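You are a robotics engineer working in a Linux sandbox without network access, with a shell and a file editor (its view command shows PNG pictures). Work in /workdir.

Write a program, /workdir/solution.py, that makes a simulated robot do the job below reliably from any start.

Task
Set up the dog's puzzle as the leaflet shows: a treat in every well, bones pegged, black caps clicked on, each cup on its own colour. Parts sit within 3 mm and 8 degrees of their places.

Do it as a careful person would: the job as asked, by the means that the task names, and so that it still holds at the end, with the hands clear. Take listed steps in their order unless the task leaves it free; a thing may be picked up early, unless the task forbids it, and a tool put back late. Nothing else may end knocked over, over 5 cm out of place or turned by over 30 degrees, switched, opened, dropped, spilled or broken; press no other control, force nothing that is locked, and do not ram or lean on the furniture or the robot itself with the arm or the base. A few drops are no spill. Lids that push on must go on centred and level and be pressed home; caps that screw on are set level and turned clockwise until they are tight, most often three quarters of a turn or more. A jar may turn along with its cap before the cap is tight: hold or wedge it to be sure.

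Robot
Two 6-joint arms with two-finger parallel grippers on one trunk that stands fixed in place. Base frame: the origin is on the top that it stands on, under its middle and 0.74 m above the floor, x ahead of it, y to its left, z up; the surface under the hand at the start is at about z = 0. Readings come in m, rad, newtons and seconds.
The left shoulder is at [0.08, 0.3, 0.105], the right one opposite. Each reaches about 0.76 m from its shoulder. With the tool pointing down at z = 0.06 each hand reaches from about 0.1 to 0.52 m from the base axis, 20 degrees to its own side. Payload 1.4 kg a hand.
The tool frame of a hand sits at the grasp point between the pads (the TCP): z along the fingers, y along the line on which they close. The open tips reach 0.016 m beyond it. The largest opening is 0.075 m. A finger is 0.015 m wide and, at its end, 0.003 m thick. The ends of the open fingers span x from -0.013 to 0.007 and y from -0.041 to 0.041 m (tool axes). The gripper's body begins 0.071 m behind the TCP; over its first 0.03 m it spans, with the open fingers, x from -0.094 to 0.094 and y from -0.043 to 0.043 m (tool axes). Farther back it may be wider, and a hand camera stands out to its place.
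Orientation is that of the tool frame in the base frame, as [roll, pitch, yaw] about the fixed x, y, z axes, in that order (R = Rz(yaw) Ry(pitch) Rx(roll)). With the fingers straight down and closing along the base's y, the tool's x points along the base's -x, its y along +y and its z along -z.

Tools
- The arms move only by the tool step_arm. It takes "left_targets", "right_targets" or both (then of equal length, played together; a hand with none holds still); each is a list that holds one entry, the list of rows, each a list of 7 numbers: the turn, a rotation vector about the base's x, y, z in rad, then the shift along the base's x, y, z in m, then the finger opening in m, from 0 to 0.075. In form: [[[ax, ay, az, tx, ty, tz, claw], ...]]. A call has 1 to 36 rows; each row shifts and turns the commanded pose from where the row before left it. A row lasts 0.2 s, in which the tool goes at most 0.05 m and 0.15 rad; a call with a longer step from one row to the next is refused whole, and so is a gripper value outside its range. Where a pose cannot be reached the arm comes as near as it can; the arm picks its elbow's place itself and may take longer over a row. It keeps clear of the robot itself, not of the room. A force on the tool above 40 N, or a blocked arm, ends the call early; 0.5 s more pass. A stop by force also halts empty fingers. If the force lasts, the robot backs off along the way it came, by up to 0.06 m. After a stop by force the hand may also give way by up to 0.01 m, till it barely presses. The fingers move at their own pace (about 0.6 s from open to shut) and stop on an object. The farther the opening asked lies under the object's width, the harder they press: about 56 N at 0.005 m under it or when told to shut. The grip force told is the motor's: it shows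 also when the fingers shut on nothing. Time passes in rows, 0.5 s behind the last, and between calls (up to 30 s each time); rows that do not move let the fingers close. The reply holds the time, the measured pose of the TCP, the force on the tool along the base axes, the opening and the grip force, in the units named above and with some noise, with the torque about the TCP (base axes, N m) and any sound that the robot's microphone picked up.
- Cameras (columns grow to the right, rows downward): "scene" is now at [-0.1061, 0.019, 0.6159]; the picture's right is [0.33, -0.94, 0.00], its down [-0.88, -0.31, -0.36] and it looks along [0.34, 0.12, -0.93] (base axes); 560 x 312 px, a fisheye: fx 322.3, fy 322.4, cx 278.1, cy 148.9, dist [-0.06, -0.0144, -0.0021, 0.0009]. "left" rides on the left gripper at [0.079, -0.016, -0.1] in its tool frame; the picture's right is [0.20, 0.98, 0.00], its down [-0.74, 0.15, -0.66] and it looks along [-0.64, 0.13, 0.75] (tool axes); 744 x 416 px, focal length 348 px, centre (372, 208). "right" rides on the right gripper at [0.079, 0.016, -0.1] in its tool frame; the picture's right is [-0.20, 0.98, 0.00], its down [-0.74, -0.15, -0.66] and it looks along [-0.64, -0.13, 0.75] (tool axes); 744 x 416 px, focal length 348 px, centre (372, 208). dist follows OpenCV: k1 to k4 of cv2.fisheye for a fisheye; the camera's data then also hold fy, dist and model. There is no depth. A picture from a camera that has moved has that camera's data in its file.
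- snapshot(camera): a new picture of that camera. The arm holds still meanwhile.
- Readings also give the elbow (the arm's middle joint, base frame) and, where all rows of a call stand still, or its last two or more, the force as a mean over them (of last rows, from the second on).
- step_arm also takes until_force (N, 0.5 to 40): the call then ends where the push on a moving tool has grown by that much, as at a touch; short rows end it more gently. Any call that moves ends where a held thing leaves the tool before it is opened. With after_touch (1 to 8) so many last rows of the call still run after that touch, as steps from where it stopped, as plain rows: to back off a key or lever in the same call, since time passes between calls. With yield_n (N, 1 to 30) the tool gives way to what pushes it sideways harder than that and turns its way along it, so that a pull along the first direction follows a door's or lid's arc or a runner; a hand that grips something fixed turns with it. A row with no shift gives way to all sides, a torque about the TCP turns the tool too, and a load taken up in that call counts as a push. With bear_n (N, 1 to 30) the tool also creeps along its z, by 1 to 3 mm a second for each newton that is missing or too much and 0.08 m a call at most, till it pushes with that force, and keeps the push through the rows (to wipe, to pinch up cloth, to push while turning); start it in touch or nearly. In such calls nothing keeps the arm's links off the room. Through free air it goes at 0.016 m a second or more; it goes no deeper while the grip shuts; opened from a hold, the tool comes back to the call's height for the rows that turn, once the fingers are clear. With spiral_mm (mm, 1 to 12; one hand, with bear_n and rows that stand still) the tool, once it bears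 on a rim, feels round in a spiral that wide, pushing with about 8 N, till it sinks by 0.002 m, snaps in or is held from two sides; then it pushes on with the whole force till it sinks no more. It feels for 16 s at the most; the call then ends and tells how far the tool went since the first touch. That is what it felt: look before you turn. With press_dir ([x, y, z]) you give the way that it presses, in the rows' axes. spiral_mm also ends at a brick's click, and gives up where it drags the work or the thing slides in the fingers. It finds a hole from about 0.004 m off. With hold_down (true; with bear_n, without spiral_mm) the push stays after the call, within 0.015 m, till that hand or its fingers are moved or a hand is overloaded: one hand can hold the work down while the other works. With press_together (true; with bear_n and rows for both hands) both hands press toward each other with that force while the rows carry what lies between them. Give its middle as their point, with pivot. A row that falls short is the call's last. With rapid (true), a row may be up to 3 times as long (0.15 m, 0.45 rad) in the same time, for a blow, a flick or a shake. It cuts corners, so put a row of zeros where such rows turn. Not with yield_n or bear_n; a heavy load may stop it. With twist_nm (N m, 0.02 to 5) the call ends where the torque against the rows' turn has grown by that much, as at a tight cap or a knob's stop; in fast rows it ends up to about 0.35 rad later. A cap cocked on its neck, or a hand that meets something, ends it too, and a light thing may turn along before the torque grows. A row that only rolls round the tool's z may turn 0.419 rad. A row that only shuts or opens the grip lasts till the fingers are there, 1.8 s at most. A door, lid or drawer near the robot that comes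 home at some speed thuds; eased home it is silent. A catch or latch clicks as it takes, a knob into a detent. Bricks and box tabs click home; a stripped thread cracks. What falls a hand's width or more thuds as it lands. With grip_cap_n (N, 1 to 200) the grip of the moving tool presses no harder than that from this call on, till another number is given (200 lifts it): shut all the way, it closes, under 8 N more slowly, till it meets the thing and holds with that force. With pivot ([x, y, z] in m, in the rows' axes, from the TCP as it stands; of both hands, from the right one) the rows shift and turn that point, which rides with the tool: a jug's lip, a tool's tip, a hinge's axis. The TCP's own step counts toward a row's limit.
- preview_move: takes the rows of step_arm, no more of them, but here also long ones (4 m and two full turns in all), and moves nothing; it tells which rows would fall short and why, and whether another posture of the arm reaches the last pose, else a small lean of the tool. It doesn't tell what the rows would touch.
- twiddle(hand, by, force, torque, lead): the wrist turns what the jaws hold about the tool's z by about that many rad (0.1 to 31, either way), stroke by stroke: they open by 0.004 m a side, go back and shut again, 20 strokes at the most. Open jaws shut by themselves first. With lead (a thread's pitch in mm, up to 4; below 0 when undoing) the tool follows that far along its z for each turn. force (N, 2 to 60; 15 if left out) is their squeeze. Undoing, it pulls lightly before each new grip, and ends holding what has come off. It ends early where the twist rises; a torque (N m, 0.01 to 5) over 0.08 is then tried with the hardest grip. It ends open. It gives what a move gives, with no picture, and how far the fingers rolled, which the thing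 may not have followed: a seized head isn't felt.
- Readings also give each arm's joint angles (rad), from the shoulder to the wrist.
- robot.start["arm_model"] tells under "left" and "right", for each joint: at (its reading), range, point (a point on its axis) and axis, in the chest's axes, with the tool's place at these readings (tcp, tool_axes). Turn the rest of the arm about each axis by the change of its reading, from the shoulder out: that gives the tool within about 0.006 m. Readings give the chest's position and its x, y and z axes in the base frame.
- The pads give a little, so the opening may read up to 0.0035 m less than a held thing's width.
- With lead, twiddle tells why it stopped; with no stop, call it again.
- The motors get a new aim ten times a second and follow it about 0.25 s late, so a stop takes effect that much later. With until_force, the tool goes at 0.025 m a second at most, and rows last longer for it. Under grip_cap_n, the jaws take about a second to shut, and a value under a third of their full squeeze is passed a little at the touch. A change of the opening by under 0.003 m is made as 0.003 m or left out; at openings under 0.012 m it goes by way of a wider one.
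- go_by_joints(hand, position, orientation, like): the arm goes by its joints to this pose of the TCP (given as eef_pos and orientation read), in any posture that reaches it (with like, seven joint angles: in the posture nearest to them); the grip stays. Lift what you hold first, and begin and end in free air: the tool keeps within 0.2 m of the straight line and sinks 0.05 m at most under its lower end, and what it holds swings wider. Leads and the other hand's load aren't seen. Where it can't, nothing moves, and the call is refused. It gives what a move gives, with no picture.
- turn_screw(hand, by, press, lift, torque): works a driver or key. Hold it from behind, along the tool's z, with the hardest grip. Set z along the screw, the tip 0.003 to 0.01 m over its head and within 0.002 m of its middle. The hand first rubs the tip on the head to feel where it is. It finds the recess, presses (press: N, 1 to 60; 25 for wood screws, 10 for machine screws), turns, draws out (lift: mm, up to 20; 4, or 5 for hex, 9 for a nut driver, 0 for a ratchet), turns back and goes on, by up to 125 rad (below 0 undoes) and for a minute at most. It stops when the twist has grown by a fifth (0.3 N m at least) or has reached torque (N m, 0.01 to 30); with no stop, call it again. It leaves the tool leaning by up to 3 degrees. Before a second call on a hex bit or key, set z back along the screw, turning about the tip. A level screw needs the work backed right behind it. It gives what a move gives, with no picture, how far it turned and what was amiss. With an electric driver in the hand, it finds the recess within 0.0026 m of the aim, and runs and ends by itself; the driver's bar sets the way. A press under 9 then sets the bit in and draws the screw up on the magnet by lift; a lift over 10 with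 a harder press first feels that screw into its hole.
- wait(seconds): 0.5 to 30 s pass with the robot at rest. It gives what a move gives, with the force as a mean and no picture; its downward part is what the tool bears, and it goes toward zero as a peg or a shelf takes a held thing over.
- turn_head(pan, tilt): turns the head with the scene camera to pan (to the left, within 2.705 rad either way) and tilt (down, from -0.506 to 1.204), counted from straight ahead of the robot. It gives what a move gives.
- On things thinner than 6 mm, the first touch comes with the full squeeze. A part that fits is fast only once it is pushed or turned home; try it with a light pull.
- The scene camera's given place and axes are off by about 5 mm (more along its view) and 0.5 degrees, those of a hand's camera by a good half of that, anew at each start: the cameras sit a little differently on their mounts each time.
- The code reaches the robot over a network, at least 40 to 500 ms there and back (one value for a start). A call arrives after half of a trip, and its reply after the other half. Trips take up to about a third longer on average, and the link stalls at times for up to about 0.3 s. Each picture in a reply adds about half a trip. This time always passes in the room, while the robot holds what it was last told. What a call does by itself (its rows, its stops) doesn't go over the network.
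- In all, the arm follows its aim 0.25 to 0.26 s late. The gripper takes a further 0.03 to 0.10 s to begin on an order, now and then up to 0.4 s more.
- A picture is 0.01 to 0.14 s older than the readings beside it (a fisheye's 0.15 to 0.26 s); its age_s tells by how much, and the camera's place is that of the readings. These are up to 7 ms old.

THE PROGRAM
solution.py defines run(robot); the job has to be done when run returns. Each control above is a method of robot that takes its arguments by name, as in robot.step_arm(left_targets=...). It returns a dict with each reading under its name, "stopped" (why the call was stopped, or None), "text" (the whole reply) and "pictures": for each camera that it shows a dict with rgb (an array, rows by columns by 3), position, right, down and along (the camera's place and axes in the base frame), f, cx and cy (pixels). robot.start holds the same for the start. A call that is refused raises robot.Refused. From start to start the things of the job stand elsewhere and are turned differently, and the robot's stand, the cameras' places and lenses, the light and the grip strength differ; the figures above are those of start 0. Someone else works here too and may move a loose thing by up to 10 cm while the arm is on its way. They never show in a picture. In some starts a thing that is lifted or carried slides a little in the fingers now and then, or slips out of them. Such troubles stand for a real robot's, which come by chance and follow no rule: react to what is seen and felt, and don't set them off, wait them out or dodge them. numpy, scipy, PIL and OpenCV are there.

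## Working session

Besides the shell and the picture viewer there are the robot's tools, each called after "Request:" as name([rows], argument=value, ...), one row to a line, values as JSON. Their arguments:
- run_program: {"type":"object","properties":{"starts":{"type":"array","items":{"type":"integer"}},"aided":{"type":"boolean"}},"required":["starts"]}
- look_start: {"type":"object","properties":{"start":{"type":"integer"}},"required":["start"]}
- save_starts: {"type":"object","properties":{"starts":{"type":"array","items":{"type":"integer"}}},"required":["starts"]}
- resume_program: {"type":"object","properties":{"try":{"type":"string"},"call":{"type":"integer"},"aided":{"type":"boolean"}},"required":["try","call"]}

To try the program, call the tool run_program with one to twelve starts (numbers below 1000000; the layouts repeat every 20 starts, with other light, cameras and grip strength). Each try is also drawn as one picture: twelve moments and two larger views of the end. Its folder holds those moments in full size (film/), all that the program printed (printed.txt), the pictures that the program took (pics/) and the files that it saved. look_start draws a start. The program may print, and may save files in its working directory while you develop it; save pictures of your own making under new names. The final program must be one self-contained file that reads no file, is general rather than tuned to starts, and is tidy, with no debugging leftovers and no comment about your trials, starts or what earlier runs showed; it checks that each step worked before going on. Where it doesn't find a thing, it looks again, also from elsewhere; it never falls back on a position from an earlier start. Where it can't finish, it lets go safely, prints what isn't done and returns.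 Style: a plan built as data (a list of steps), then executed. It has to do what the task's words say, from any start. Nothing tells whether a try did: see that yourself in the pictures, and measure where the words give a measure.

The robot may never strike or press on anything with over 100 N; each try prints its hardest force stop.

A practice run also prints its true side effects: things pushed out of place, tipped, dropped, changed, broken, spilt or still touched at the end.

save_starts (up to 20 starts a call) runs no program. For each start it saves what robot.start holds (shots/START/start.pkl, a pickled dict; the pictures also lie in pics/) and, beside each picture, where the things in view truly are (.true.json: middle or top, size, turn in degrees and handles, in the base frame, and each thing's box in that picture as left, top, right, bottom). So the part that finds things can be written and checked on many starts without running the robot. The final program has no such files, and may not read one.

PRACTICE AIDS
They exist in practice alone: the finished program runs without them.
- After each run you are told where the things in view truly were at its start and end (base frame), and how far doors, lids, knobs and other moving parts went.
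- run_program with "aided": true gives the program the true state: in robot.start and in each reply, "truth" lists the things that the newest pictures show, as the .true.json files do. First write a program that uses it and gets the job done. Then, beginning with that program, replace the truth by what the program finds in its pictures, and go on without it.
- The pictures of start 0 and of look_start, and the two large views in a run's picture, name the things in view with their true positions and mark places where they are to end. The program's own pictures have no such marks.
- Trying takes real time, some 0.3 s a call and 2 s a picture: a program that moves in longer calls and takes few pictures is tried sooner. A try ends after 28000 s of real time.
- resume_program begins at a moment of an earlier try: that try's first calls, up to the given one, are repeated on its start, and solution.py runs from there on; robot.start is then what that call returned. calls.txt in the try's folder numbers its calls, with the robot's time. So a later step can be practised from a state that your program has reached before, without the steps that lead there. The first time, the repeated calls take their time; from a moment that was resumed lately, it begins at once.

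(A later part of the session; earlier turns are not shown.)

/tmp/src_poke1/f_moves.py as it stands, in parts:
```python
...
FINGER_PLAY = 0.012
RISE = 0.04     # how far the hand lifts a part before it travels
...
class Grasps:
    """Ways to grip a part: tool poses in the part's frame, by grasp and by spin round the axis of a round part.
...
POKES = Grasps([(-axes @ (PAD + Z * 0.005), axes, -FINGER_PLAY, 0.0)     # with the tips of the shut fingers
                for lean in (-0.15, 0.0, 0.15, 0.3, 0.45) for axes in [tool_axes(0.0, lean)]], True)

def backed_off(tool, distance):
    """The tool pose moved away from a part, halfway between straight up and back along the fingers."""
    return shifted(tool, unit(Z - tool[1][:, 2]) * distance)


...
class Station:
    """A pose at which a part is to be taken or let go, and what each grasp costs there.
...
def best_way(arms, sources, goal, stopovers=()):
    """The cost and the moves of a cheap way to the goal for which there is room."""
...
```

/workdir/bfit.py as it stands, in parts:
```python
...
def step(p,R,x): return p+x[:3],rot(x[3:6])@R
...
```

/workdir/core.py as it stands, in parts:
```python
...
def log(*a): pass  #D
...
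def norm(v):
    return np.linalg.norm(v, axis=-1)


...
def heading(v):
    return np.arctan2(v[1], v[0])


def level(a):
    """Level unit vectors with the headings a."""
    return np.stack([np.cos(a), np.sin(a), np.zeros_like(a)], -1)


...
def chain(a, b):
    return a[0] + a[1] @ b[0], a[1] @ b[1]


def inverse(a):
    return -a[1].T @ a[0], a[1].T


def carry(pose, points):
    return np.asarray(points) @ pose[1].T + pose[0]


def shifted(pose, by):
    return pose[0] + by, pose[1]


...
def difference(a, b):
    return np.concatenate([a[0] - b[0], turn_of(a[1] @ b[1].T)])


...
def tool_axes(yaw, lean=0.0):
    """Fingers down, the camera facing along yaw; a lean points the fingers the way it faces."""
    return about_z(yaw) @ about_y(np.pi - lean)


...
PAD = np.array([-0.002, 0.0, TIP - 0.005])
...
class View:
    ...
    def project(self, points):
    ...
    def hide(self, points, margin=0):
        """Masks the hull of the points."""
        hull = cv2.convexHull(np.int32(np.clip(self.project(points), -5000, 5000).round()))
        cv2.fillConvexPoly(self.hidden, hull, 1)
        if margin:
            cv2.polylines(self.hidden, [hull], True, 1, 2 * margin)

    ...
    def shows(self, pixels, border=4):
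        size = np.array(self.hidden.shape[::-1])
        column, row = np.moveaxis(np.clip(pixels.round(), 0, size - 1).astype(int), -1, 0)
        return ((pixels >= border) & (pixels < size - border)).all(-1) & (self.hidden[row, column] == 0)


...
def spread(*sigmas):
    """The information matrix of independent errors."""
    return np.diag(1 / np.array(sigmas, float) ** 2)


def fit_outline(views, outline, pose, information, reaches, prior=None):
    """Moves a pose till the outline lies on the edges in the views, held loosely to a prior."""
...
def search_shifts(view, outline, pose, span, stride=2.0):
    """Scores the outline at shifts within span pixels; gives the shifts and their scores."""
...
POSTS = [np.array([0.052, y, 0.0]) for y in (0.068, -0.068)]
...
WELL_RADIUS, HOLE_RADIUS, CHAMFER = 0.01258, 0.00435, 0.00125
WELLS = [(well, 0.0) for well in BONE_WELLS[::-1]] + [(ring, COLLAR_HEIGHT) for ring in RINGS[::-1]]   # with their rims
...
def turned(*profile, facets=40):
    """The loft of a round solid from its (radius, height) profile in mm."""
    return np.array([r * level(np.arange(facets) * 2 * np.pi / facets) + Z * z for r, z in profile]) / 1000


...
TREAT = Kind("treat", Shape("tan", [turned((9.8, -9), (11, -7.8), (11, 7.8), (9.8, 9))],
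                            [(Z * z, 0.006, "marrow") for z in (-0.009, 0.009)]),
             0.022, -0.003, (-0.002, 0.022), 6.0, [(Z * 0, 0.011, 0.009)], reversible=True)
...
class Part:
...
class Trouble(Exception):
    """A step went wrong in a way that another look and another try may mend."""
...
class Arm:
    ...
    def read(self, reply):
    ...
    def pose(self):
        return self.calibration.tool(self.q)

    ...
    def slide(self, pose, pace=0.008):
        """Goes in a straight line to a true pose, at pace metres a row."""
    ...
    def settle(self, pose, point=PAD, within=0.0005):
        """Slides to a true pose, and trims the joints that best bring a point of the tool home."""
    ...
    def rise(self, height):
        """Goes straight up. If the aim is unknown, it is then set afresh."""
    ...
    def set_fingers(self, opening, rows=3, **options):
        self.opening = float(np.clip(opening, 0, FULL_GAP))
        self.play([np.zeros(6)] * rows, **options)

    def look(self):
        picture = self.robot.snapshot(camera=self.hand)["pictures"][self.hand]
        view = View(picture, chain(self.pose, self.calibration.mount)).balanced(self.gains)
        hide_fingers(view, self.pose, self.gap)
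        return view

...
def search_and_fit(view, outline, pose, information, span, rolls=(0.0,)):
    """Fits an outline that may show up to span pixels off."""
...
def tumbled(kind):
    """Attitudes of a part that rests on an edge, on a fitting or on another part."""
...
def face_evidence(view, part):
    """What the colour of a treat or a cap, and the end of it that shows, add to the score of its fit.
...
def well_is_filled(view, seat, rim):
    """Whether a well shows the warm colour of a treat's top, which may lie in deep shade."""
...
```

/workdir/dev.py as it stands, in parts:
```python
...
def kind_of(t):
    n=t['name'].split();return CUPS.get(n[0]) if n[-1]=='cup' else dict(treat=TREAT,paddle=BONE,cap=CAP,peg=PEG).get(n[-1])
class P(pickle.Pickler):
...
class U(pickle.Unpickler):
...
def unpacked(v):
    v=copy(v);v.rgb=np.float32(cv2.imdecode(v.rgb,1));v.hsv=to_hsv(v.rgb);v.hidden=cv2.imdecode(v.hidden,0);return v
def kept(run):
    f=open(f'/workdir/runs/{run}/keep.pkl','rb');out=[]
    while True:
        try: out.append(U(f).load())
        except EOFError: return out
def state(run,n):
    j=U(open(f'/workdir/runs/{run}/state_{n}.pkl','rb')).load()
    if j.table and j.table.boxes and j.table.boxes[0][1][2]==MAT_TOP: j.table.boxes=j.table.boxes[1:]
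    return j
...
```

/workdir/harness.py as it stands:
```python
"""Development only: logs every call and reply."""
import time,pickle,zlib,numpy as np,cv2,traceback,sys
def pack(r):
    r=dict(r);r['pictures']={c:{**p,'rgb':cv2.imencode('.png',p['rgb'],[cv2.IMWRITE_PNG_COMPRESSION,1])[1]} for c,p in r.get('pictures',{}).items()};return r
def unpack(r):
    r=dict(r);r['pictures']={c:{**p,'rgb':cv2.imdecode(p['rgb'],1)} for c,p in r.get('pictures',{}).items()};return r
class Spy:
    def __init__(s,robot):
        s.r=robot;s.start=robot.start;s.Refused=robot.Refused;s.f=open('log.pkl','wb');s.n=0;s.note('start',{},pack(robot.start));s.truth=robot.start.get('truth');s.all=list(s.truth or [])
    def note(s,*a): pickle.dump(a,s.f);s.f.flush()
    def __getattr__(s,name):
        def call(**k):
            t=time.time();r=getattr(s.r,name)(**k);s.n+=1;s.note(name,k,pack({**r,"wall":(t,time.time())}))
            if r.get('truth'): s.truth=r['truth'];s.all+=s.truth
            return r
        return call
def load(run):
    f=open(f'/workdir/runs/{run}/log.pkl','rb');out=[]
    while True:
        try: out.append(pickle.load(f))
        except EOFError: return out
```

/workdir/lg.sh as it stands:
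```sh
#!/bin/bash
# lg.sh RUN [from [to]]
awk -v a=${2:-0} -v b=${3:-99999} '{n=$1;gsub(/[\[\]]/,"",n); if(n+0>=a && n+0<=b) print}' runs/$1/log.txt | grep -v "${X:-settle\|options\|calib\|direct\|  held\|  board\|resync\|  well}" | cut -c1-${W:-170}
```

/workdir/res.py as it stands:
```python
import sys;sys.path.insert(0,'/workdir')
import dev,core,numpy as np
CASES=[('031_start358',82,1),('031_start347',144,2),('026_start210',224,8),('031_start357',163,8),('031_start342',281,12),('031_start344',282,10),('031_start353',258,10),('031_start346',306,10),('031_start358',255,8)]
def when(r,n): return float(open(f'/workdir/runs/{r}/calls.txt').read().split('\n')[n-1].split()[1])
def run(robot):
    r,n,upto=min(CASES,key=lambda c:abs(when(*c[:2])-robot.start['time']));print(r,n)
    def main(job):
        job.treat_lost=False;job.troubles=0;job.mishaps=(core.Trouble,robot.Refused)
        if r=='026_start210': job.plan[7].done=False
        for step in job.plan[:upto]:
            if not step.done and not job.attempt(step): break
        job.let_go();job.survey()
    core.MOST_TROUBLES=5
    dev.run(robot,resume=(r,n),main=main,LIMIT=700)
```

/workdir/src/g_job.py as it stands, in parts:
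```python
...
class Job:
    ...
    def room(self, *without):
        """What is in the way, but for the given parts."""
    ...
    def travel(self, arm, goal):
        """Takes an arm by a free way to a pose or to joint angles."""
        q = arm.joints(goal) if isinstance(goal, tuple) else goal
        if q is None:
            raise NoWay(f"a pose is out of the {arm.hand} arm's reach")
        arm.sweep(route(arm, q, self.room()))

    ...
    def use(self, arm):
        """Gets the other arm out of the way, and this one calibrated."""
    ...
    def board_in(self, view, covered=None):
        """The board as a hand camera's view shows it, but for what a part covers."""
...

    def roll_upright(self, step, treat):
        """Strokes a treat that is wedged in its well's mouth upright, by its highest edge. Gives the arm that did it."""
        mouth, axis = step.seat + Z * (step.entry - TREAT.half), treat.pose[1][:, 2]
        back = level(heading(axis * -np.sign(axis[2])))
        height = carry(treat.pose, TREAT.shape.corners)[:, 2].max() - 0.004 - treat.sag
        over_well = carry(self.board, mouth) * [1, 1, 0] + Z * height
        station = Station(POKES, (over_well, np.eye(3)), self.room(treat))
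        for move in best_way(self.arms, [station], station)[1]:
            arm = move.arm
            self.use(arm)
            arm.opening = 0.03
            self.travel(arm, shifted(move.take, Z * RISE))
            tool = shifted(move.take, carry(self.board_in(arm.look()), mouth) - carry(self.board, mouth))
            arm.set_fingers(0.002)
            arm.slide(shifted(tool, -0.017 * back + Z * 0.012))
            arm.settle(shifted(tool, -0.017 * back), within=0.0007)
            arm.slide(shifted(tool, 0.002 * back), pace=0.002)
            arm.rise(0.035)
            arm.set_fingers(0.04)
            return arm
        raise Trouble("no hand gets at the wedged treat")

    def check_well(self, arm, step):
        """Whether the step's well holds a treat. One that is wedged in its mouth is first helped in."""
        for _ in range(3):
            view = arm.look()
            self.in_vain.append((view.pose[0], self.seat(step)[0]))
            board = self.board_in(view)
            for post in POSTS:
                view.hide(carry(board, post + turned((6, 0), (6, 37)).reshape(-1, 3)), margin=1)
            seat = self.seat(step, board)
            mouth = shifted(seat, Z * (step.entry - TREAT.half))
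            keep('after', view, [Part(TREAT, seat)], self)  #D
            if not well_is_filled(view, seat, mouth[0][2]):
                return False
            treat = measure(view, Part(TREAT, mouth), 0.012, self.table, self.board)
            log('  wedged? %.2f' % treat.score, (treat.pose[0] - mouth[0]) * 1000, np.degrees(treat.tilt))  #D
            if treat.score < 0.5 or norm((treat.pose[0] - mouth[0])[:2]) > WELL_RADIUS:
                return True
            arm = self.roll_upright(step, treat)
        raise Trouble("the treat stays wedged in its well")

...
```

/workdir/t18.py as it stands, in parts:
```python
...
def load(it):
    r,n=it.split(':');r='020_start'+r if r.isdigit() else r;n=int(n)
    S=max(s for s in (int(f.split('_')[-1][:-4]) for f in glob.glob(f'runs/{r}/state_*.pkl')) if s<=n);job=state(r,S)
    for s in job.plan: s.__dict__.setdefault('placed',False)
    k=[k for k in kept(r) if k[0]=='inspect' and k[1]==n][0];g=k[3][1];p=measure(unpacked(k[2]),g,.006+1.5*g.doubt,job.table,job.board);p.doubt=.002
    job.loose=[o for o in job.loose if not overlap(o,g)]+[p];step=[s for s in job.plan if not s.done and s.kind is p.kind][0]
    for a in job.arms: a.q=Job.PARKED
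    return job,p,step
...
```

```bash
cd /workdir; python3 - <<'E'
f='src/g_job.py'
s=open(f).read()
a=s.index('    def roll_upright'); b=s.index('    def check_well')
s=s[:a]+'''    def roll_upright(self, step, pose):
        """Strokes a treat that is wedged in its well's mouth upright. Its pose is given in the board's frame."""
        treat = Part(TREAT, chain(self.board, pose))
        axis = treat.pose[1][:, 2]
        back = level(heading(axis * -np.sign(axis[2])))
        crest = step.seat * [1, 1, 0] + Z * (carry(pose, TREAT.shape.corners)[:, 2].max() - 0.004)
        station = Station(POKES, (carry(self.board, crest), np.eye(3)), self.room(treat))
        for move in best_way(self.arms, [station], station)[1]:
            arm = move.arm
            self.use(arm)
            arm.opening = 0.03
            self.travel(arm, shifted(move.take, Z * RISE))
            tool = shifted(move.take, carry(self.board_in(arm.look()), crest) - carry(self.board, crest))
            arm.set_fingers(0.002)
            arm.slide(shifted(tool, -0.017 * back + Z * 0.012))
            arm.settle(shifted(tool, -0.017 * back), within=0.0007)
            arm.slide(shifted(tool, 0.002 * back), pace=0.002)
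            log('  stroked', crest * 1000, difference(arm.pose, tool)[:3] * 1000, back, arm.force, arm.pose[1])  #D
            arm.rise(0.035)
            arm.set_fingers(0.04)
            return arm
        raise Trouble("no hand gets at the wedged treat")

'''+s[b:]
s=s.replace("arm = self.roll_upright(step, treat)","arm = self.roll_upright(step, chain(inverse(board), shifted(treat.pose, -Z * treat.sag)))")
open(f,'w').write(s)
f='src/f_moves.py'
s=open(f).read()
a=s.index('POKES = '); b=s.index('def backed_off')
s=s[:a]+'''POKES = Grasps([(Z * 0.006 * abs(lean) - axes @ (PAD + Z * 0.005), axes, -FINGER_PLAY, 0.0)     # with the shut fingertips
                for lean in (-0.15, 0.0, 0.15, 0.3, 0.45) for axes in [tool_axes(0.0, lean)]], True)


'''+s[b:]
open(f,'w').write(s)
E
./build.sh; cp res.py solution.py
```

```text
(no output)
```

Request:
resume_program(try="031_start358", call=82, aided=true)

```text
start 358: the program ran to its end; ended at 337 s after 16 calls; force stops 0; side effects: none; picture: runs/033_start358/film.png
truly, at the start (base frame, m): marrow treat middle [0.25, 0.336, 0.018], turned -34.0 degrees; marrow treat middle [0.022, 0.128, 0.009], turned -18.0 degrees; marrow treat middle [0.183, 0.264, 0.018], turned 108.0 degrees; marrow treat middle [0.515, 0.31, 0.011], turned 91.0 degrees; marrow treat middle [0.451, 0.293, 0.018], turned -105.0 degrees; marrow treat middle [0.311, 0.352, 0.018], turned -94.0 degrees; marrow treat middle [0.467, 0.362, 0.018], turned 15.0 degrees; green puzzle cup middle [0.458, 0.207, 0.03], turned 47.0 degrees; red puzzle cup middle [0.452, 0.423, 0.03], turned 64.0 degrees; yellow puzzle cup middle [0.327, 0.259, 0.03], turned 133.0 degrees; purple puzzle cup middle [0.353, 0.453,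 0.03], turned 64.0 degrees; bone paddle middle [0.455, -0.18, 0.021], turned -90.0 degrees; lock peg middle [0.448, 0.038, 0.028], turned 164.0 degrees; bone paddle middle [0.37, -0.18, 0.021], turned -90.0 degrees; lock peg middle [0.296, -0.242, 0.028], turned -134.0 degrees; black post cap middle [0.068, -0.079, 0.009], turned -26.0 degrees
truly, at the end (base frame, m): marrow treat middle [0.25, 0.336, 0.018], turned -34.0 degrees; marrow treat middle [0.359, -0.035, 0.027], turned 104.0 degrees; marrow treat middle [0.267, 0.475, 0.011], turned 179.0 degrees; marrow treat middle [0.183, 0.264, 0.018], turned 108.0 degrees; marrow treat middle [0.515, 0.31, 0.011], turned 91.0 degrees; marrow treat middle [0.451, 0.293, 0.018], turned -105.0 degrees; marrow treat middle [0.311, 0.352, 0.018], turned -95.0 degrees; marrow treat middle [0.467, 0.362, 0.018], turned 15.0 degrees; green puzzle cup middle [0.458, 0.207, 0.03], turned 47.0 degrees; red puzzle cup middle [0.452, 0.423, 0.03], turned 64.0 degrees; yellow puzzle cup middle [0.327, 0.259, 0.03], turned 133.0 degrees; purple puzzle cup middle [0.353, 0.453, 0.03], turned 64.0 degrees; bone paddle middle [0.455, -0.18, 0.021], turned -90.0 degrees; lock peg middle [0.448, 0.038, 0.028], turned 164.0 degrees; bone paddle middle [0.37, -0.18, 0.021], turned -90.0 degrees; lock peg middle [0.296, -0.242, 0.028], turned -134.0 degrees
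031_start358 82
calls 98 cpu 7 MB 183
```

```bash
cd /workdir; ./lg.sh 033_start358
```

```text
[82] == treat 1 cpu 0
[85]     truth-found [-0.9  0.5 13.4] tilt 63
[85]   wedged? 0.95 [-1.5 -0.4 -1.1] 63.519673341608005
[85]   way 0.02 after 1 [('r', 2, [358, -33])]
[91]   stroked [  52.  -104.     8.2] [7.5 4.1 4.1] [-0.9 -0.4  0. ] [1.5 0.5 1.2] [[-0.7 -0.7  0.1]
[94]     truth-found [ 2.  -1.2  0.6] tilt 0
[94]   wedged? 0.16 [ 14.5   9.3 -31.1] 29.87574572469768
[98] end cpu 7
```

Request:
resume_program(try="026_start210", call=224, aided=true)

```text
start 210: the program ran to its end; ended at 711 s after 10 calls; force stops 0; side effects: none; picture: runs/034_start210/film.png
truly, at the start (base frame, m): marrow treat middle [0.169, -0.024, 0.013], turned -7.0 degrees; marrow treat middle [0.159, -0.089, 0.011], turned 94.0 degrees; marrow treat middle [0.259, 0.158, 0.018], turned 21.0 degrees; marrow treat middle [0.262, 0.036, 0.018], turned 174.0 degrees; marrow treat middle [0.302, 0.158, 0.018], turned -127.0 degrees; marrow treat middle [0.387, 0.114, 0.018], turned -104.0 degrees; marrow treat middle [0.298, 0.005, 0.018], turned -90.0 degrees; marrow treat middle [0.293, -0.056, 0.018], turned -90.0 degrees; green puzzle cup middle [0.45, -0.069, 0.03], turned -91.0 degrees; red puzzle cup middle [0.324, 0.058, 0.03], turned 89.0 degrees; yellow puzzle cup middle [0.353, -0.042, 0.03], turned 111.0 degrees; purple puzzle cup middle [0.419, 0.045, 0.03], turned -40.0 degrees; bone paddle middle [0.455, -0.48, 0.021], turned -90.0 degrees; lock peg middle [0.437, -0.35, 0.028], turned -43.0 degrees; bone paddle middle [0.37, -0.48, 0.021], turned -90.0 degrees; black post cap middle [0.093, -0.461, 0.009], turned -156.0 degrees
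truly, at the end (base frame, m): marrow treat middle [0.254, -0.128, 0.04], turned 180.0 degrees; marrow treat middle [0.254, -0.331, 0.027], turned 179.0 degrees; marrow treat middle [0.359, -0.335, 0.027], turned -107.0 degrees; green puzzle cup middle [0.45, -0.069, 0.03], turned -91.0 degrees; red puzzle cup middle [0.324, 0.058, 0.03], turned 89.0 degrees; yellow puzzle cup middle [0.353, -0.042, 0.03], turned 111.0 degrees; purple puzzle cup middle [0.419, 0.045, 0.03], turned -40.0 degrees; bone paddle middle [0.455, -0.48, 0.021], turned -90.0 degrees; lock peg middle [0.437, -0.35, 0.028], turned -43.0 degrees; bone paddle middle [0.37, -0.48, 0.021], turned -90.0 degrees; lock peg middle [0.352, -0.584, 0.028], turned 57.0 degrees; black post cap middle [0.253, -0.419, 0.018], turned -22.0 degrees
026_start210 224
calls 234 cpu 8 MB 180
```

```bash
cd /workdir; ./lg.sh 034_start210
```

```text
[224] == treat 8 cpu 1
[230]     truth-found [ 3.1 -2.2 12.3] tilt 137
[230]   wedged? 0.44 [ 1.7 -0.1  2.7] 11.537779093524133
[234] end cpu 8
```

```bash
cd /workdir; X=zzz ./lg.sh 034_start210; cat t55.py; cat t56.py; sed -n '/^def tumbled/,/^def [a-z]/p' src/*.py; sed -n '/^def refined/,/^def [a-z]/p' src/d_survey.py; python3 t55.py 034_start210 230
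```

```text
[224] == treat 8 cpu 1
[230]   board 0.76 278 [-0.5  0.7  0. ] [0.3 0.2 0.1]
[230]     truth-found [ 3.1 -2.2 12.3] tilt 137
[230]    well 54 [1.88, 1.92, 1.95, 1.99] 97
[230]    options 0.40 t1 z48 0.05 t89 z57 0.05 t90 z50 -0.06 t90 z50 0.21 t89 z50 0.34 t0 z55 0.24 t90 z57 -0.05 t89 z57 0.11 t90 z50 -0.01 t16 z41 -0.01 t22 z42 0.05 t34
[230]   wedged? 0.44 [ 1.7 -0.1  2.7] 11.537779093524133
[234]  board again 0.62 [-0.   0.1  0.1] [ 0. -0.  0.]
[234] end cpu 8
from dev import *
from hv import draw
r=sys.argv[1];ns=list(map(int,sys.argv[2:]));T=[]
for tag,n,v,things,truth,board in kept(r):
    if n in ns and tag in('inspect','survey','held','after'):
        v=unpacked(v);im=cv2.resize(np.uint8(v.rgb),(744,416));k=744/v.rgb.shape[1]
        for t in things[:1] if tag!='survey' else [t for t in things if t.score>.4]:
            for q in cast(v,t.kind.shape,t.pose)[1]: cv2.circle(im,tuple(np.int32((q+.5)*k).tolist()),0,(255,0,255),-1)
        cv2.putText(im,f'{tag} {n}',(2,14),0,.5,(255,255,0),1);T.append(im)
while len(T)%2: T.append(0*T[0])
cv2.imwrite('v/a.png',np.vstack([np.hstack(T[i:i+2]) for i in range(0,len(T),2)])[...,::-1])
"""seated treats: do they pass for sticking out?"""
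from dev import *
import glob,core
def last_state(r):
    st=sorted(glob.glob(f'runs/{r}/state_*.pkl'),key=lambda f:int(f.split('_')[-1][:-4]))[-1];return state(r,int(st.split('_')[-1][:-4]))
for r in sys.argv[1:]:
    r=r.split('/')[-1];job=last_state(r);out=[]
    for tag,n,v,things,truth,board in kept(r):
        if tag!='after' or things[0].kind is not TREAT: continue
        v=unpacked(v);seat=things[0].pose;local=carry(inverse(board),seat[0]);rim=COLLAR_HEIGHT*(local[0]<0)
        if not well_is_filled(v,seat,seat[0][2]+.012+rim): continue
        b=(seat[0]-seat[1]@(min((w for w,_ in WELLS),key=lambda w:norm((w-local)[:2]))-Z*.012),seat[1])
        f=measure(v,Part(TREAT,(seat[0]+Z*(.012+rim),np.eye(3))),.012,job.table,board)
        st=[s for s in spot_strays(v,TREAT,b) if norm((s.pose[0]-seat[0])[:2])<.025]
        out.append('%d:%.2f t%d z%d%s'%(n,f.score,np.degrees(f.tilt),(f.pose[0][2]-seat[0][2])*1000,'*'*len(st)))
    print(r,*out,sep=' | ',flush=True)
def tumbled(kind):
    """Attitudes of a part that rests on an edge, on a fitting or on another part."""
    if kind.round:
        return [np.eye(3)] + [about_z(a) @ about_y(tilt) for tilt in np.arange(1, 5 if kind.reversible else 8) * np.pi / 8
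                              for a in np.arange(12) * np.pi / 6]
    leans = [about_y(a) for a in (-0.85, -0.45, 0, 0.45, 0.85)] + [about_x(a) for a in (-0.3, 0.3)]
    return [about_z(a) @ lean for a in np.arange(24) * np.pi / 12 for lean in leans]


def seeds(cells, area):
def refined(view, kind, pose, loose=0.0):
    """Fits a resting part; the looser it is, the more it may lean and lie higher or lower."""
    lean = 0.03 + 0.3 * loose
    prior = spread(0.01, 0.01, 0.001 + 0.004 * loose, lean, lean, 0.2)
    fit = fit_outline([view], kind.shape, pose, prior, (12, 8, 8, 5) * (loose > 1) + (5, 3, 2, 2))
    part = Part(kind, (fit.pose[0], axes_along(fit.pose[1][:, 2]) if kind.round else fit.pose[1]))
    shown = fit.count / len(kind.shape(carry(inverse(fit.pose), view.pose[0])))
    part.score = fit.score * min(1, shown / 0.7)
    if kind in (TREAT, CAP):
        part.score += face_evidence(view, part) * min(1, part.score / 0.3)
    return part


def face_evidence(view, part):
```

View /workdir/v/a.png

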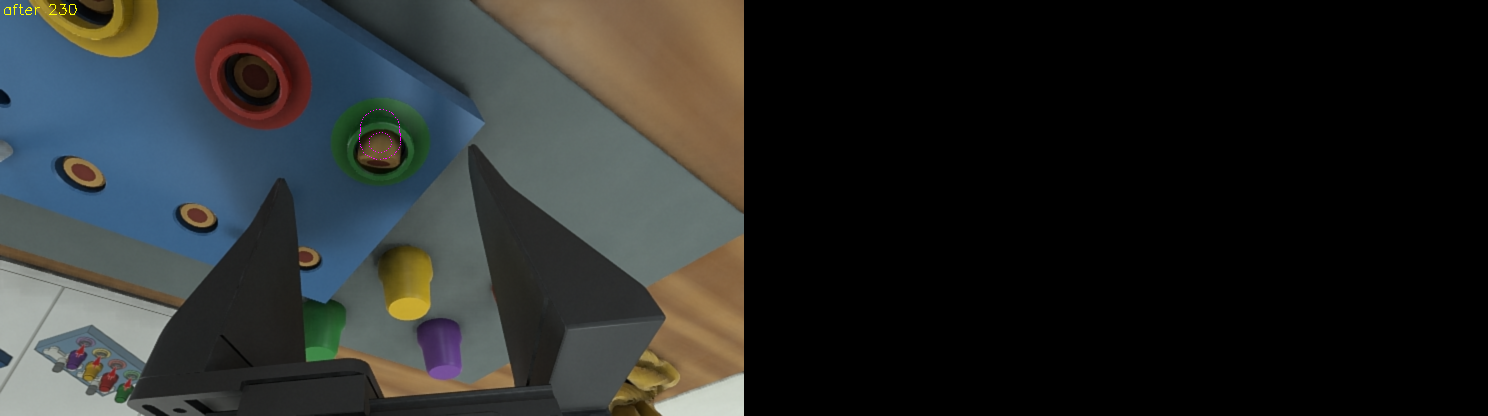

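```bash
cd /workdir; grep -n "COLLAR" src/*.py | cut -c1-200; sed -n '/^def face_evidence/,/^def [a-z]/p' src/d_survey.py; sed -n '/^def search_shifts/,/^def [a-z]/p;/^def fit_outline/,/^def [a-z]/p;/^def cast/,/^def [a-z]/p' src/b_vision.py; sed -n '/def hide(/,/^def /p' src/b_vision.py; sed -n '/^def spot_strays/,/^def [a-z]/p' src/d_survey.py; cat dev.py
```

```text
src/b_vision.py:285:RING_RADIUS, COLLAR_RADIUS, COLLAR_HEIGHT = 0.026, 0.0175, 0.0074
src/b_vision.py:287:WELLS = [(well, 0.0) for well in BONE_WELLS[::-1]] + [(ring, COLLAR_HEIGHT) for ring in RINGS[::-1]]   # with their rims
src/b_vision.py:297:            parts.append(rim[~behind_column(rim[:, :3], eye, ring, COLLAR_RADIUS + 0.001, COLLAR_HEIGHT + 0.001)])
src/d_survey.py:139:    return (norm((point - RINGS)[:, :2]).min() < COLLAR_RADIUS + margin
src/d_survey.py:222:        found = [BOARD_TOP + COLLAR_HEIGHT] if margin and over_fittings(carry(inverse(board), point), margin) else []
src/g_job.py:33:    cups = [Step(f"{colour} cup", CUPS[colour], RINGS[ring_colours.index(colour)] + Z * 0.021, entry=COLLAR_HEIGHT,
src/g_job.py:73:        columns += [[*foot[:2], COLLAR_RADIUS, BOARD_TOP + COLLAR_HEIGHT, True] for foot in carry(self.board, RINGS)]
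def face_evidence(view, part):
    """What the colour of a treat or a cap, and the end of it that shows, add to the score of its fit.

    That end is evenly lit, and has a dark core or bore unless it is a cap's top.
    """
    def colour(pixels):
        return to_hsv(np.median(sample(view.rgb, pixels[None])[0], 0))

    around, middle = level(np.arange(24) * np.pi / 12), view.project(part.pose[0])
    size = 0.011 * view.focal[0] / norm(part.pose[0] - view.pose[0])
    body, ground = (np.vstack([middle + around[:, :2] * size * scale for scale in scales])
                    for scales in ([0.7], [1.7, 2.2]))
    wood = likeness(sample(view.hsv, ground[None])[0], "wood") > 0.5
    body, ground = colour(body), colour(ground[wood] if part.kind is TREAT and wood.mean() > 0.15 else ground)
    own = COLOUR_INDEX["black" if part.kind is CAP else "biscuit"]
    facing = unit(carry(inverse(part.pose), view.pose[0]))[2]
    radii = np.array([0.0025, 0.0055, 0.0078])[:, None, None]
    rings = view.project(carry(part.pose, radii * around + Z * np.sign(facing) * part.kind.half))
    shade = np.log(sample(view.rgb, rings)[..., 1] + 6)
    shows = np.clip((abs(facing) - 0.15) / 0.25, 0, 1)
    end = np.clip((np.median(shade[2]) - np.median(shade[0]) - 0.25) / 0.2, -1, 1)
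    if part.kind is TREAT:
        return 0.3 * (stands_out(body, ground, own, 1.0) - 0.8) + 0.15 * shows * end
    if facing > 0:
        end = np.clip((0.3 - np.ptp(np.percentile(shade, [8, 92]))) / 0.15, -1, 1)
    elif facing < -0.5:
        end = min(end, 4 * stands_out(colour(rings[2]), ground, own, 1.0) - 2.5)
    return 0.3 * (stands_out(body, ground, own, 1.0) - 1) + 0.13 * (shows * end + 0.7 * shows - 0.9)


def measure(view, guess, span, table, board):
def cast(view, outline, pose):
    """The samples of an outline that a view shows: points, pixels, outward normals, colours."""
    samples = outline(carry(inverse(pose), view.pose[0]))
    points = carry(pose, samples[:, :3])
    pixels = view.project(points)
    along, out = (view.project(points + 1e-4 * samples[:, i:i + 3] @ pose[1].T) - pixels for i in (3, 6))
    normals = unit(along[:, ::-1] * [1, -1])
    normals *= np.where((normals * out).sum(1) < 0, -1, 1)[:, None]
    seen = view.shows(pixels)
    return points[seen], pixels[seen], normals[seen], samples[seen, 9:].astype(int)


def stands_out(inside, outside, colour, strict=0.6):
def fit_outline(views, outline, pose, information, reaches, prior=None):
    """Moves a pose till the outline lies on the edges in the views, held loosely to a prior."""
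    prior = prior or pose
    fit = Fit(pose)
    for reach in reaches:
        rows, offsets, clear = [], [], []
        for view in views:
            points, pixels, normals, colours = cast(view, outline, pose)
            if len(points):
                offset, clarity = find_edges(view, pixels, normals, colours, reach)
                slope = np.stack([((view.project(points + 1e-5 * a) - pixels) * normals).sum(1) / 1e-5
                                  for a in (X, Y, Z)], 1)
                rows.append(np.hstack([slope, np.cross(points - pose[0], slope)]))
                offsets.append(offset)
                clear.append(clarity)
        if sum(map(len, rows)) < 10:
            return Fit(pose)
        rows, offsets, clear = np.vstack(rows), np.concatenate(offsets), np.concatenate(clear)
        step = np.zeros(6)
        for width in (reach / 2, reach / 3, reach / 4):
            weights = clear / (1 + ((offsets - rows @ step) / width) ** 2) / max(1.0, reach / 3) ** 2
            seen = (rows.T * weights) @ rows
            step = np.linalg.solve(seen + information,
                                   (rows.T * weights) @ offsets - information @ difference(pose, prior))
        pose = nudged(pose, step)
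        agree = clear * np.exp(-0.5 * ((offsets - rows @ step) / 0.8) ** 2)
        fit = Fit(pose, agree.mean(), len(agree), seen)
    return fit


def camera_seen(view, fit, known):
def search_shifts(view, outline, pose, span, stride=2.0):
    """Scores the outline at shifts within span pixels; gives the shifts and their scores."""
    _, pixels, normals, colours = cast(view, outline, pose)
    steps = np.arange(-span, span + 0.1, stride)
    shifts = np.stack(np.meshgrid(steps, steps), -1).reshape(-1, 2)
    if len(pixels) < 10:
        return shifts, np.zeros(len(shifts))
    thin = slice(None, None, 1 + len(pixels) // 160)
    depth = np.clip(norm(pixels.std(0)) / 5, 1.3, 2.5)
    pixels, normals, colours = pixels[thin, None] + shifts, normals[thin, None], colours[thin]
    before, after = (sample(view.rgb, pixels + side * normals) for side in (-depth, depth))
    step, match = edge_strength(before, after, to_hsv(before), to_hsv(after), colours)
    seen = view.shows(pixels)
    return shifts, (seen * match * step**2 / (step**2 + 25.0**2)).sum(0) / (0.7 * seen.sum(0) + 0.3 * len(seen))


# ------------------------------------------------------------------------- the board and the hand

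MAT_TOP, BOARD_TOP = 0.009, 0.039
MAT_GREY = np.array([0.9, 1.0, 0.97])
PEG_STANDS = np.array([[-0.036, -0.2, 0.0], [-0.036, -0.26, 0.0]])     # fixed on the mat, in its frame
STAND_RADIUS, STAND_TOP = 0.0115, 0.025
BOARD_HALF = np.array([0.09, 0.14])
RINGS = [np.array([-0.052, y, 0.0]) for y in (0.102, 0.034, -0.034, -0.102)]
POSTS = [np.array([0.052, y, 0.0]) for y in (0.068, -0.068)]
BONE_WELLS = [post + Y * side for post in POSTS for side in (0.036, -0.036)]
PEG_HOLES = [post - X * 0.032 for post in POSTS]
RING_RADIUS, COLLAR_RADIUS, COLLAR_HEIGHT = 0.026, 0.0175, 0.0074
WELL_RADIUS, HOLE_RADIUS, CHAMFER = 0.01258, 0.00435, 0.00125
WELLS = [(well, 0.0) for well in BONE_WELLS[::-1]] + [(ring, COLLAR_HEIGHT) for ring in RINGS[::-1]]   # with their rims
POST_RADIUS, POST_HEIGHT = 0.0051, 0.036
CUP_COLOURS = ("purple", "yellow", "red", "green")


def board_outline(ring_colours):
    def hide(self, points, margin=0):
        """Masks the hull of the points."""
        hull = cv2.convexHull(np.int32(np.clip(self.project(points), -5000, 5000).round()))
        cv2.fillConvexPoly(self.hidden, hull, 1)
        if margin:
            cv2.polylines(self.hidden, [hull], True, 1, 2 * margin)

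    def hide_line(self, points):
        """Masks a closed line."""
        cv2.polylines(self.hidden, [np.int32(np.clip(self.project(points), -5000, 5000).round())], True, 1, 3)

    def shows(self, pixels, border=4):
        size = np.array(self.hidden.shape[::-1])
        column, row = np.moveaxis(np.clip(pixels.round(), 0, size - 1).astype(int), -1, 0)
        return ((pixels >= border) & (pixels < size - border)).all(-1) & (self.hidden[row, column] == 0)


# ------------------------------------------------------------------------------ outline fitting

def edge(points, tangents, outward, inner, outer="any"):
def spot_strays(view, kind, board):
    """Patches of a treat's or a cap's colour on the board, but for what shows in the wells. The largest comes first."""
    free, top = view.seen_from(view.pose), view.seen_from(view.pose)
    for well, rim in WELLS:
        free.hide(carry(board, well + Z * rim + (WELL_RADIUS + 0.001) * level(np.arange(24) * np.pi / 12)), margin=1)
    top.hide(carry(board, list(product(*np.outer(BOARD_HALF, (-1, 1)), [0]))))
    colour, least = ("black", 1e-4) if kind is CAP else ("biscuit", 1.5e-5)
    for pixels in blobs(opened((likeness(view.hsv, colour) > 0.5) & (top.hidden > free.hidden), 3)):
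        point = view.on_plane(pixels.mean(0), BOARD_TOP + kind.half)
        if len(pixels) * (norm(point - view.pose[0]) / view.focal[0]) ** 2 > least:
            yield Part(kind, (point, np.eye(3)), 0.4)


def refined(view, kind, pose, loose=0.0):
"""Development only."""
import sys,os,pickle,time,json,traceback
import core
from core import *
from harness import Spy
np.set_printoptions(precision=1,suppress=True,linewidth=170)
def wrap(a): return (a+np.pi)%(2*np.pi)-np.pi
KINDS={k.name:k for k in KIT}
def kind_of(t):
    n=t['name'].split();return CUPS.get(n[0]) if n[-1]=='cup' else dict(treat=TREAT,paddle=BONE,cap=CAP,peg=PEG).get(n[-1])
class P(pickle.Pickler):
    def persistent_id(s,o):
        if isinstance(o,Kind): return 'k'+o.name
        if isinstance(o,Shape): return 's'+[k for k in KIT if k.shape is o][0].name
        if isinstance(o,Spy): return 'robot'
        if callable(o) and getattr(o,'__name__','')=='outline': return 'outline'
class U(pickle.Unpickler):
    def find_class(s,m,n):
        return Exception if n=="Refused" and s.robot is None else super().find_class(m,n)
    robot=None
    def persistent_load(s,i):
        return KINDS[i[1:]] if i[0]=='k' else KINDS[i[1:]].shape if i[0]=='s' else s.robot if i=='robot' else board_outline(['green','red','yellow','purple'])
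def packed(v):
    v=copy(v);v.rgb=cv2.imencode('.png',np.uint8(v.rgb+.5),[cv2.IMWRITE_PNG_COMPRESSION,1])[1];v.hsv=None;v.hidden=cv2.imencode('.png',v.hidden)[1];return v
def unpacked(v):
    v=copy(v);v.rgb=np.float32(cv2.imdecode(v.rgb,1));v.hsv=to_hsv(v.rgb);v.hidden=cv2.imdecode(v.hidden,0);return v
def kept(run):
    f=open(f'/workdir/runs/{run}/keep.pkl','rb');out=[]
    while True:
        try: out.append(U(f).load())
        except EOFError: return out
def state(run,n):
    j=U(open(f'/workdir/runs/{run}/state_{n}.pkl','rb')).load()
    if j.table and j.table.boxes and j.table.boxes[0][1][2]==MAT_TOP: j.table.boxes=j.table.boxes[1:]
    return j
def run(robot,resume=None,only=None,main=None,LIMIT=2700):
    T0=time.time()
    robot=Spy(robot);lf=open('log.txt','w');kf=open('keep.pkl','wb')
    def log(*a): print('[%d]'%robot.n,*a,file=lf,flush=True)
    def keep(tag,view,things,job):
        if time.time()-T0>LIMIT: print('dev time limit');raise SystemExit
        if tag=='step':
            log('==',view.name,'cpu %d'%time.process_time());P(open(f'state_{robot.n}.pkl','wb')).dump(job);return
        P(kf).dump((tag,robot.n,packed(view),[copy(t) for t in things],robot.truth,job.board));kf.flush()
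        if tag in('inspect','held','after') and robot.truth:
            p=things[0];T=[t for t in robot.truth if kind_of(t) is p.kind]
            if T:
                c=carry(p.pose,-X*.01*(p.kind is BONE));t=min(T,key=lambda t:norm(c-t['centre']))
                log('    truth-found',(np.array(t['centre'])-c)*1000,'tilt',t['tilt'],*(['yaw %.1f'%np.degrees(wrap(np.radians(t['yaw']+90)-heading(p.pose[1][:,0])))] if p.kind is BONE else []))
    core.log=log;core.keep=keep;core.print=lambda *a:(print(*a),log('!!',*a))
    if resume:
        u=U(open(f'/workdir/runs/{resume[0]}/state_{resume[1]}.pkl','rb'));u.robot=robot;job=u.load();robot.n=resume[1]
    else: job=Job(robot)
    if only:
        mp=core.make_plan
        if job.plan: only(job.plan)
        core.make_plan=lambda c:only(mp(c))
    try: (main or Job.run)(job)
    except SystemExit: pass
    finally: log('end cpu %d'%time.process_time());print('calls',robot.n,'cpu',int(time.process_time()),'MB',__import__('resource').getrusage(0).ru_maxrss//1024)
```

```bash
cd /workdir; cat > t59.py <<'E'
"""dataset of well views: seated / wedged"""
from dev import *
import glob,core
D=[]
def last_state(r):
    st=sorted(glob.glob(f'runs/{r}/state_*.pkl'),key=lambda f:int(f.split('_')[-1][:-4]))[-1];return state(r,int(st.split('_')[-1][:-4]))
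pos=['026_start210','031_start347','031_start358','034_start210','032_start358','033_start358']
runs=pos+[r.split('/')[-1] for r in sorted(glob.glob('runs/026*')+glob.glob('runs/031*')+glob.glob('runs/025*'))]
for r in dict.fromkeys(runs):
    try: job=last_state(r);K=kept(r)
    except Exception as e: print(r,e);continue
    seen=set();c=[0,0]
    for tag,n,v,things,truth,board in K:
        if n in seen or tag=='board' : continue
        own=tag=='after' and things[0].kind is TREAT
        T=[t for t in truth or [] if kind_of(t) is TREAT]
        for well,rim in WELLS:
            w=carry(board,well)
            t=[t for t in T if norm((np.array(t['centre'])-w)[:2])<.008]
            wedged=[x for x in t if .034<x['centre'][2]<.044]
            mine=own and norm((things[0].pose[0]-w)[:2])<.01
            if not(mine or wedged) or norm(v.pose[0]-w)>.25: continue
            u=unpacked(v)
            if not u.shows(u.project(w+.014*level(np.arange(8)*np.pi/4))).all() and not mine: continue
            fit=search_and_fit(u,job.outline,board,spread(0.003,0.003,0.0015,0.006,0.006,0.015),16)
            if fit.score<.25: continue
            D.append((r,n,v,fit.pose,well,rim,(t[0]['centre'][2],t[0]['tilt']) if t else None,bool(wedged),mine));seen.add(n);c[bool(wedged)]+=1
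    print(r,c,flush=True)
P(open('/tmp/wells.pkl','wb')).dump(D)
E
time python3 t59.py
```

```text
026_start210 [8, 7]
031_start347 [8, 9]
031_start358 [10, 19]
034_start210 [0, 1]
032_start358 [1, 1]
033_start358 [1, 1]
026_start115 [8, 0]
026_start129 [8, 0]
026_start139 [8, 0]
026_start143 [8, 0]
026_start147 [8, 0]
026_start160 [8, 0]
026_start166 [8, 0]
026_start174 [8, 0]
026_start176 [8, 0]
026_start201 [8, 0]
026_start213 [8, 0]
031_start342 [9, 0]
031_start344 [11, 0]
031_start346 [9, 0]
031_start350 [11, 0]
031_start353 [8, 0]
031_start357 [9, 0]
real	0m11.788s
user	0m10.837s
sys	0m0.893s
```

```bash
cd /workdir; cat > t60.py <<'E'
from dev import *
import core
D=U(open('/tmp/wells.pkl','rb')).load()
def in_mouth(points, eye, mouth, radius):
    rays = eye - points
    crossing = points + rays * (mouth[2] - points[:, 2:]) / rays[:, 2:]
    return (points[:, 2] > mouth[2]) | (norm((crossing - mouth)[:, :2]) < radius)
def fitw(view, centre, mouth, axes, tight):
    def outline(eye):
        samples = TREAT.shape(eye)
        return samples[in_mouth(carry((centre, axes), samples[:, :3]), view.pose[0], mouth, WELL_RADIUS + CHAMFER)]
    return outline
def wedge(view, well, rim):
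    mouth=well+Z*rim
    opts=[]
    for axes in tumbled(TREAT)[1:]:
        o=fitw(view,well,mouth,axes,0)
        opts.append((search_shifts(view,o,(well,axes),4)[1].max(),o,axes))
    best=[]
    for _,o,axes in sorted(opts,key=lambda x:-x[0])[:6]:
        f=fit_outline([view],o,(well,axes),spread(.001,.001,.002,.2,.2,.2),(8,5,3,2,2))
        p=Part(TREAT,f.pose,f.score);best.append((f.score,face_evidence(view,p),p,f.count))
    return max(best,key=lambda b:b[0]+b[1]*min(1,b[0]/.3))
rows=[];T=[]
for r,n,v,board,well,rim,t,w,mine in D:
    v=unpacked(v);c=carry(board,well)
    for post in POSTS: v.hide(carry(board, post + turned((6, 0), (6, 37)).reshape(-1, 3)), margin=1)
    s,e,p,cnt=wedge(v,c,rim)
    seat=(c-Z*.012,np.eye(3));f=fit_outline([v],fitw(v,seat[0],c+Z*rim,np.eye(3),0),seat,spread(.001,.001,.001,.02,.02,.2),(5,3,2,2))
    rows.append((w,s+e*min(1,s/.3),'%s %d %s rim%d fit %.2f face %.2f n%d tilt %d off %s | seated %.2f n%d truth %s dist %d filled %d'%(r,n,'W' if w else '-',rim>0,s,e,cnt,np.degrees(p.tilt),np.int32((p.pose[0]-c)*1000),f.score,f.count,t,norm(v.pose[0]-c)*1000,well_is_filled(v,seat,c[2]+rim))))
for w in (1,0):
    for x in sorted([r for r in rows if r[0]==w],key=lambda r:-r[1])[:40 if w else 16]: print('%.2f'%x[1],x[2])
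E
time python3 t60.py
```

```text
1.17 032_start358 85 W rim0 fit 0.96 face 0.21 n80 tilt 62 off [0 0 0] | seated 0.24 n71 truth (0.039, 63) dist 189 filled 1
1.17 033_start358 85 W rim0 fit 0.96 face 0.21 n80 tilt 62 off [0 0 0] | seated 0.24 n72 truth (0.039, 63) dist 189 filled 1
1.16 031_start358 85 W rim0 fit 0.95 face 0.21 n80 tilt 62 off [0 0 0] | seated 0.24 n71 truth (0.039, 63) dist 190 filled 1
1.11 031_start358 315 W rim0 fit 0.93 face 0.19 n51 tilt 66 off [0 0 0] | seated 0.08 n48 truth (0.04, 66) dist 221 filled 1
1.09 031_start358 123 W rim0 fit 0.88 face 0.21 n61 tilt 64 off [0 0 0] | seated 0.11 n59 truth (0.04, 64) dist 230 filled 1
1.08 031_start347 156 W rim0 fit 0.87 face 0.21 n65 tilt 100 off [0 0 0] | seated 0.19 n56 truth (0.038, 80) dist 189 filled 1
1.04 031_start347 229 W rim0 fit 0.83 face 0.21 n65 tilt 79 off [0 0 0] | seated 0.03 n52 truth (0.039, 80) dist 223 filled 1
1.01 031_start347 236 W rim0 fit 0.80 face 0.21 n65 tilt 100 off [0 0 0] | seated 0.02 n53 truth (0.039, 80) dist 229 filled 1
1.01 031_start358 148 W rim0 fit 0.90 face 0.11 n35 tilt 64 off [0 0 0] | seated 0.11 n44 truth (0.04, 64) dist 239 filled 1
0.98 026_start210 223 W rim1 fit 0.77 face 0.21 n75 tilt 43 off [0 0 0] | seated 0.15 n83 truth (0.04, 137) dist 184 filled 1
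0.97 031_start358 279 W rim0 fit 0.83 face 0.14 n73 tilt 65 off [0 0 0] | seated 0.12 n66 truth (0.04, 65) dist 238 filled 1
0.97 031_start358 313 W rim0 fit 0.83 face 0.14 n73 tilt 65 off [0 0 0] | seated 0.16 n66 truth (0.04, 66) dist 239 filled 1
0.95 031_start358 340 W rim0 fit 0.76 face 0.19 n69 tilt 68 off [0 0 0] | seated 0.14 n60 truth (0.04, 66) dist 246 filled 1
0.95 031_start358 330 W rim0 fit 0.74 face 0.21 n69 tilt 70 off [0 0 0] | seated 0.16 n59 truth (0.04, 66) dist 247 filled 1
0.92 031_start358 217 W rim0 fit 0.86 face 0.06 n56 tilt 59 off [0 0 0] | seated 0.07 n59 truth (0.04, 65) dist 236 filled 1
0.92 031_start358 320 W rim0 fit 0.73 face 0.19 n69 tilt 68 off [0 0 0] | seated 0.17 n60 truth (0.04, 66) dist 248 filled 1
0.91 031_start358 350 W rim0 fit 0.71 face 0.20 n69 tilt 69 off [0 0 0] | seated 0.12 n59 truth (0.04, 66) dist 245 filled 1
0.89 031_start358 210 W rim0 fit 0.83 face 0.06 n59 tilt 61 off [0 0 0] | seated 0.12 n59 truth (0.04, 65) dist 230 filled 1
0.87 031_start358 187 W rim0 fit 0.70 face 0.18 n75 tilt 67 off [0 0 0] | seated 0.10 n58 truth (0.04, 65) dist 217 filled 1
0.87 034_start210 230 W rim1 fit 0.72 face 0.15 n52 tilt 43 off [0 0 0] | seated 0.18 n58 truth (0.04, 137) dist 185 filled 1
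0.86 031_start358 174 W rim0 fit 0.95 face -0.09 n39 tilt 64 off [0 0 0] | seated 0.19 n13 truth (0.04, 64) dist 216 filled 0
0.83 031_start347 278 W rim0 fit 0.72 face 0.10 n53 tilt 101 off [0 0 0] | seated 0.13 n60 truth (0.039, 79) dist 203 filled 1
0.81 031_start358 195 W rim0 fit 0.66 face 0.16 n79 tilt 68 off [0 0 0] | seated 0.07 n59 truth (0.04, 65) dist 226 filled 1
0.80 031_start347 146 W rim0 fit 0.62 face 0.18 n57 tilt 79 off [0 0 0] | seated 0.07 n50 truth (0.038, 80) dist 242 filled 1
0.80 031_start347 217 W rim0 fit 0.84 face -0.03 n64 tilt 100 off [0 0 0] | seated 0.04 n54 truth (0.039, 80) dist 197 filled 1
0.71 031_start347 209 W rim0 fit 0.80 face -0.09 n56 tilt 79 off [0 0 0] | seated 0.03 n55 truth (0.039, 80) dist 193 filled 1
0.69 026_start210 423 W rim1 fit 0.93 face -0.24 n34 tilt 36 off [0 0 0] | seated 0.05 n34 truth (0.04, 137) dist 198 filled 1
0.69 026_start210 420 W rim1 fit 0.93 face -0.24 n34 tilt 39 off [0 0 0] | seated 0.04 n36 truth (0.04, 137) dist 204 filled 1
0.69 026_start210 428 W rim1 fit 0.93 face -0.24 n34 tilt 37 off [0 0 0] | seated 0.06 n36 truth (0.04, 137) dist 201 filled 1
0.67 026_start210 394 W rim1 fit 0.91 face -0.24 n32 tilt 38 off [0 0 0] | seated 0.06 n34 truth (0.04, 137) dist 234 filled 1
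0.65 026_start210 401 W rim1 fit 0.89 face -0.24 n32 tilt 36 off [0 0 0] | seated 0.05 n31 truth (0.04, 137) dist 233 filled 1
0.65 026_start210 396 W rim1 fit 0.89 face -0.24 n32 tilt 35 off [0 0 0] | seated 0.07 n30 truth (0.04, 137) dist 228 filled 1
0.59 031_start358 281 W rim0 fit 0.98 face -0.39 n21 tilt 66 off [0 0 0] | seated 0.08 n19 truth (0.04, 65) dist 214 filled 0
0.54 031_start358 274 W rim0 fit 0.68 face -0.14 n65 tilt 64 off [0 0 0] | seated 0.12 n59 truth (0.04, 65) dist 190 filled 1
0.52 031_start347 328 W rim0 fit 0.35 face 0.18 n87 tilt 80 off [0 0 0] | seated 0.08 n70 truth (0.039, 79) dist 171 filled 0
0.40 031_start358 184 W rim0 fit 0.79 face -0.39 n26 tilt 78 off [0 0 0] | seated 0.00 n0 truth (0.04, 65) dist 229 filled 0
0.29 031_start358 176 W rim0 fit 0.68 face -0.39 n28 tilt 76 off [0 0 0] | seated 0.13 n10 truth (0.04, 64) dist 245 filled 0
0.22 031_start347 331 W rim0 fit 0.19 face 0.05 n67 tilt 72 off [-1  0 -2] | seated 0.03 n70 truth (0.039, 79) dist 172 filled 0
0.83 031_start350 54 - rim0 fit 0.62 face 0.21 n96 tilt 14 off [ 0  2 -3] | seated 0.65 n83 truth (0.027, 180) dist 186 filled 1
0.76 026_start160 41 - rim0 fit 0.55 face 0.21 n96 tilt 15 off [ 0  1 -2] | seated 0.64 n77 truth None dist 170 filled 1
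0.71 031_start344 121 - rim0 fit 0.50 face 0.21 n96 tilt 29 off [ 0  0 -1] | seated 0.69 n67 truth (0.027, 0) dist 162 filled 1
0.71 026_start174 135 - rim0 fit 0.50 face 0.21 n96 tilt 27 off [ 0  0 -1] | seated 0.82 n67 truth (0.027, 0) dist 161 filled 1
0.68 026_start147 62 - rim0 fit 0.47 face 0.21 n92 tilt 29 off [ 0  0 -1] | seated 0.75 n65 truth (0.027, 0) dist 164 filled 1
0.68 026_start174 150 - rim0 fit 0.47 face 0.21 n96 tilt 24 off [ 0  1 -1] | seated 0.78 n70 truth (0.027, 0) dist 165 filled 1
0.68 031_start353 71 - rim0 fit 0.47 face 0.21 n95 tilt 26 off [ 0  0 -2] | seated 0.66 n70 truth (0.027, 0) dist 158 filled 1
0.67 026_start147 115 - rim0 fit 0.46 face 0.21 n94 tilt 29 off [ 0  0 -1] | seated 0.76 n64 truth (0.027, 0) dist 171 filled 1
0.67 026_start129 148 - rim1 fit 0.46 face 0.21 n74 tilt 37 off [-1  0 -4] | seated 0.68 n53 truth None dist 169 filled 1
0.66 031_start347 127 - rim0 fit 0.45 face 0.21 n96 tilt 30 off [0 0 0] | seated 0.64 n66 truth (0.027, 0) dist 158 filled 1
0.66 026_start210 187 - rim1 fit 0.45 face 0.21 n96 tilt 7 off [ 1  0 -4] | seated 0.53 n96 truth (0.027, 0) dist 183 filled 1
0.65 031_start344 81 - rim0 fit 0.44 face 0.21 n92 tilt 30 off [ 1  0 -1] | seated 0.76 n64 truth (0.027, 0) dist 163 filled 1
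0.65 026_start201 197 - rim1 fit 0.44 face 0.21 n96 tilt 5 off [ 0  1 -6] | seated 0.70 n76 truth None dist 178 filled 1
0.63 026_start213 102 - rim0 fit 0.42 face 0.21 n96 tilt 31 off [ 0  0 -1] | seated 0.66 n69 truth None dist 160 filled 1
0.62 026_start201 38 - rim0 fit 0.41 face 0.21 n87 tilt 34 off [0 0 0] | seated 0.72 n61 truth None dist 162 filled 1
0.62 033_start358 94 - rim0 fit 0.41 face 0.21 n95 tilt 27 off [ 0 -1 -1] | seated 0.77 n66 truth (0.027, 0) dist 170 filled 1
real	0m23.176s
user	0m22.735s
sys	0m0.624s
```

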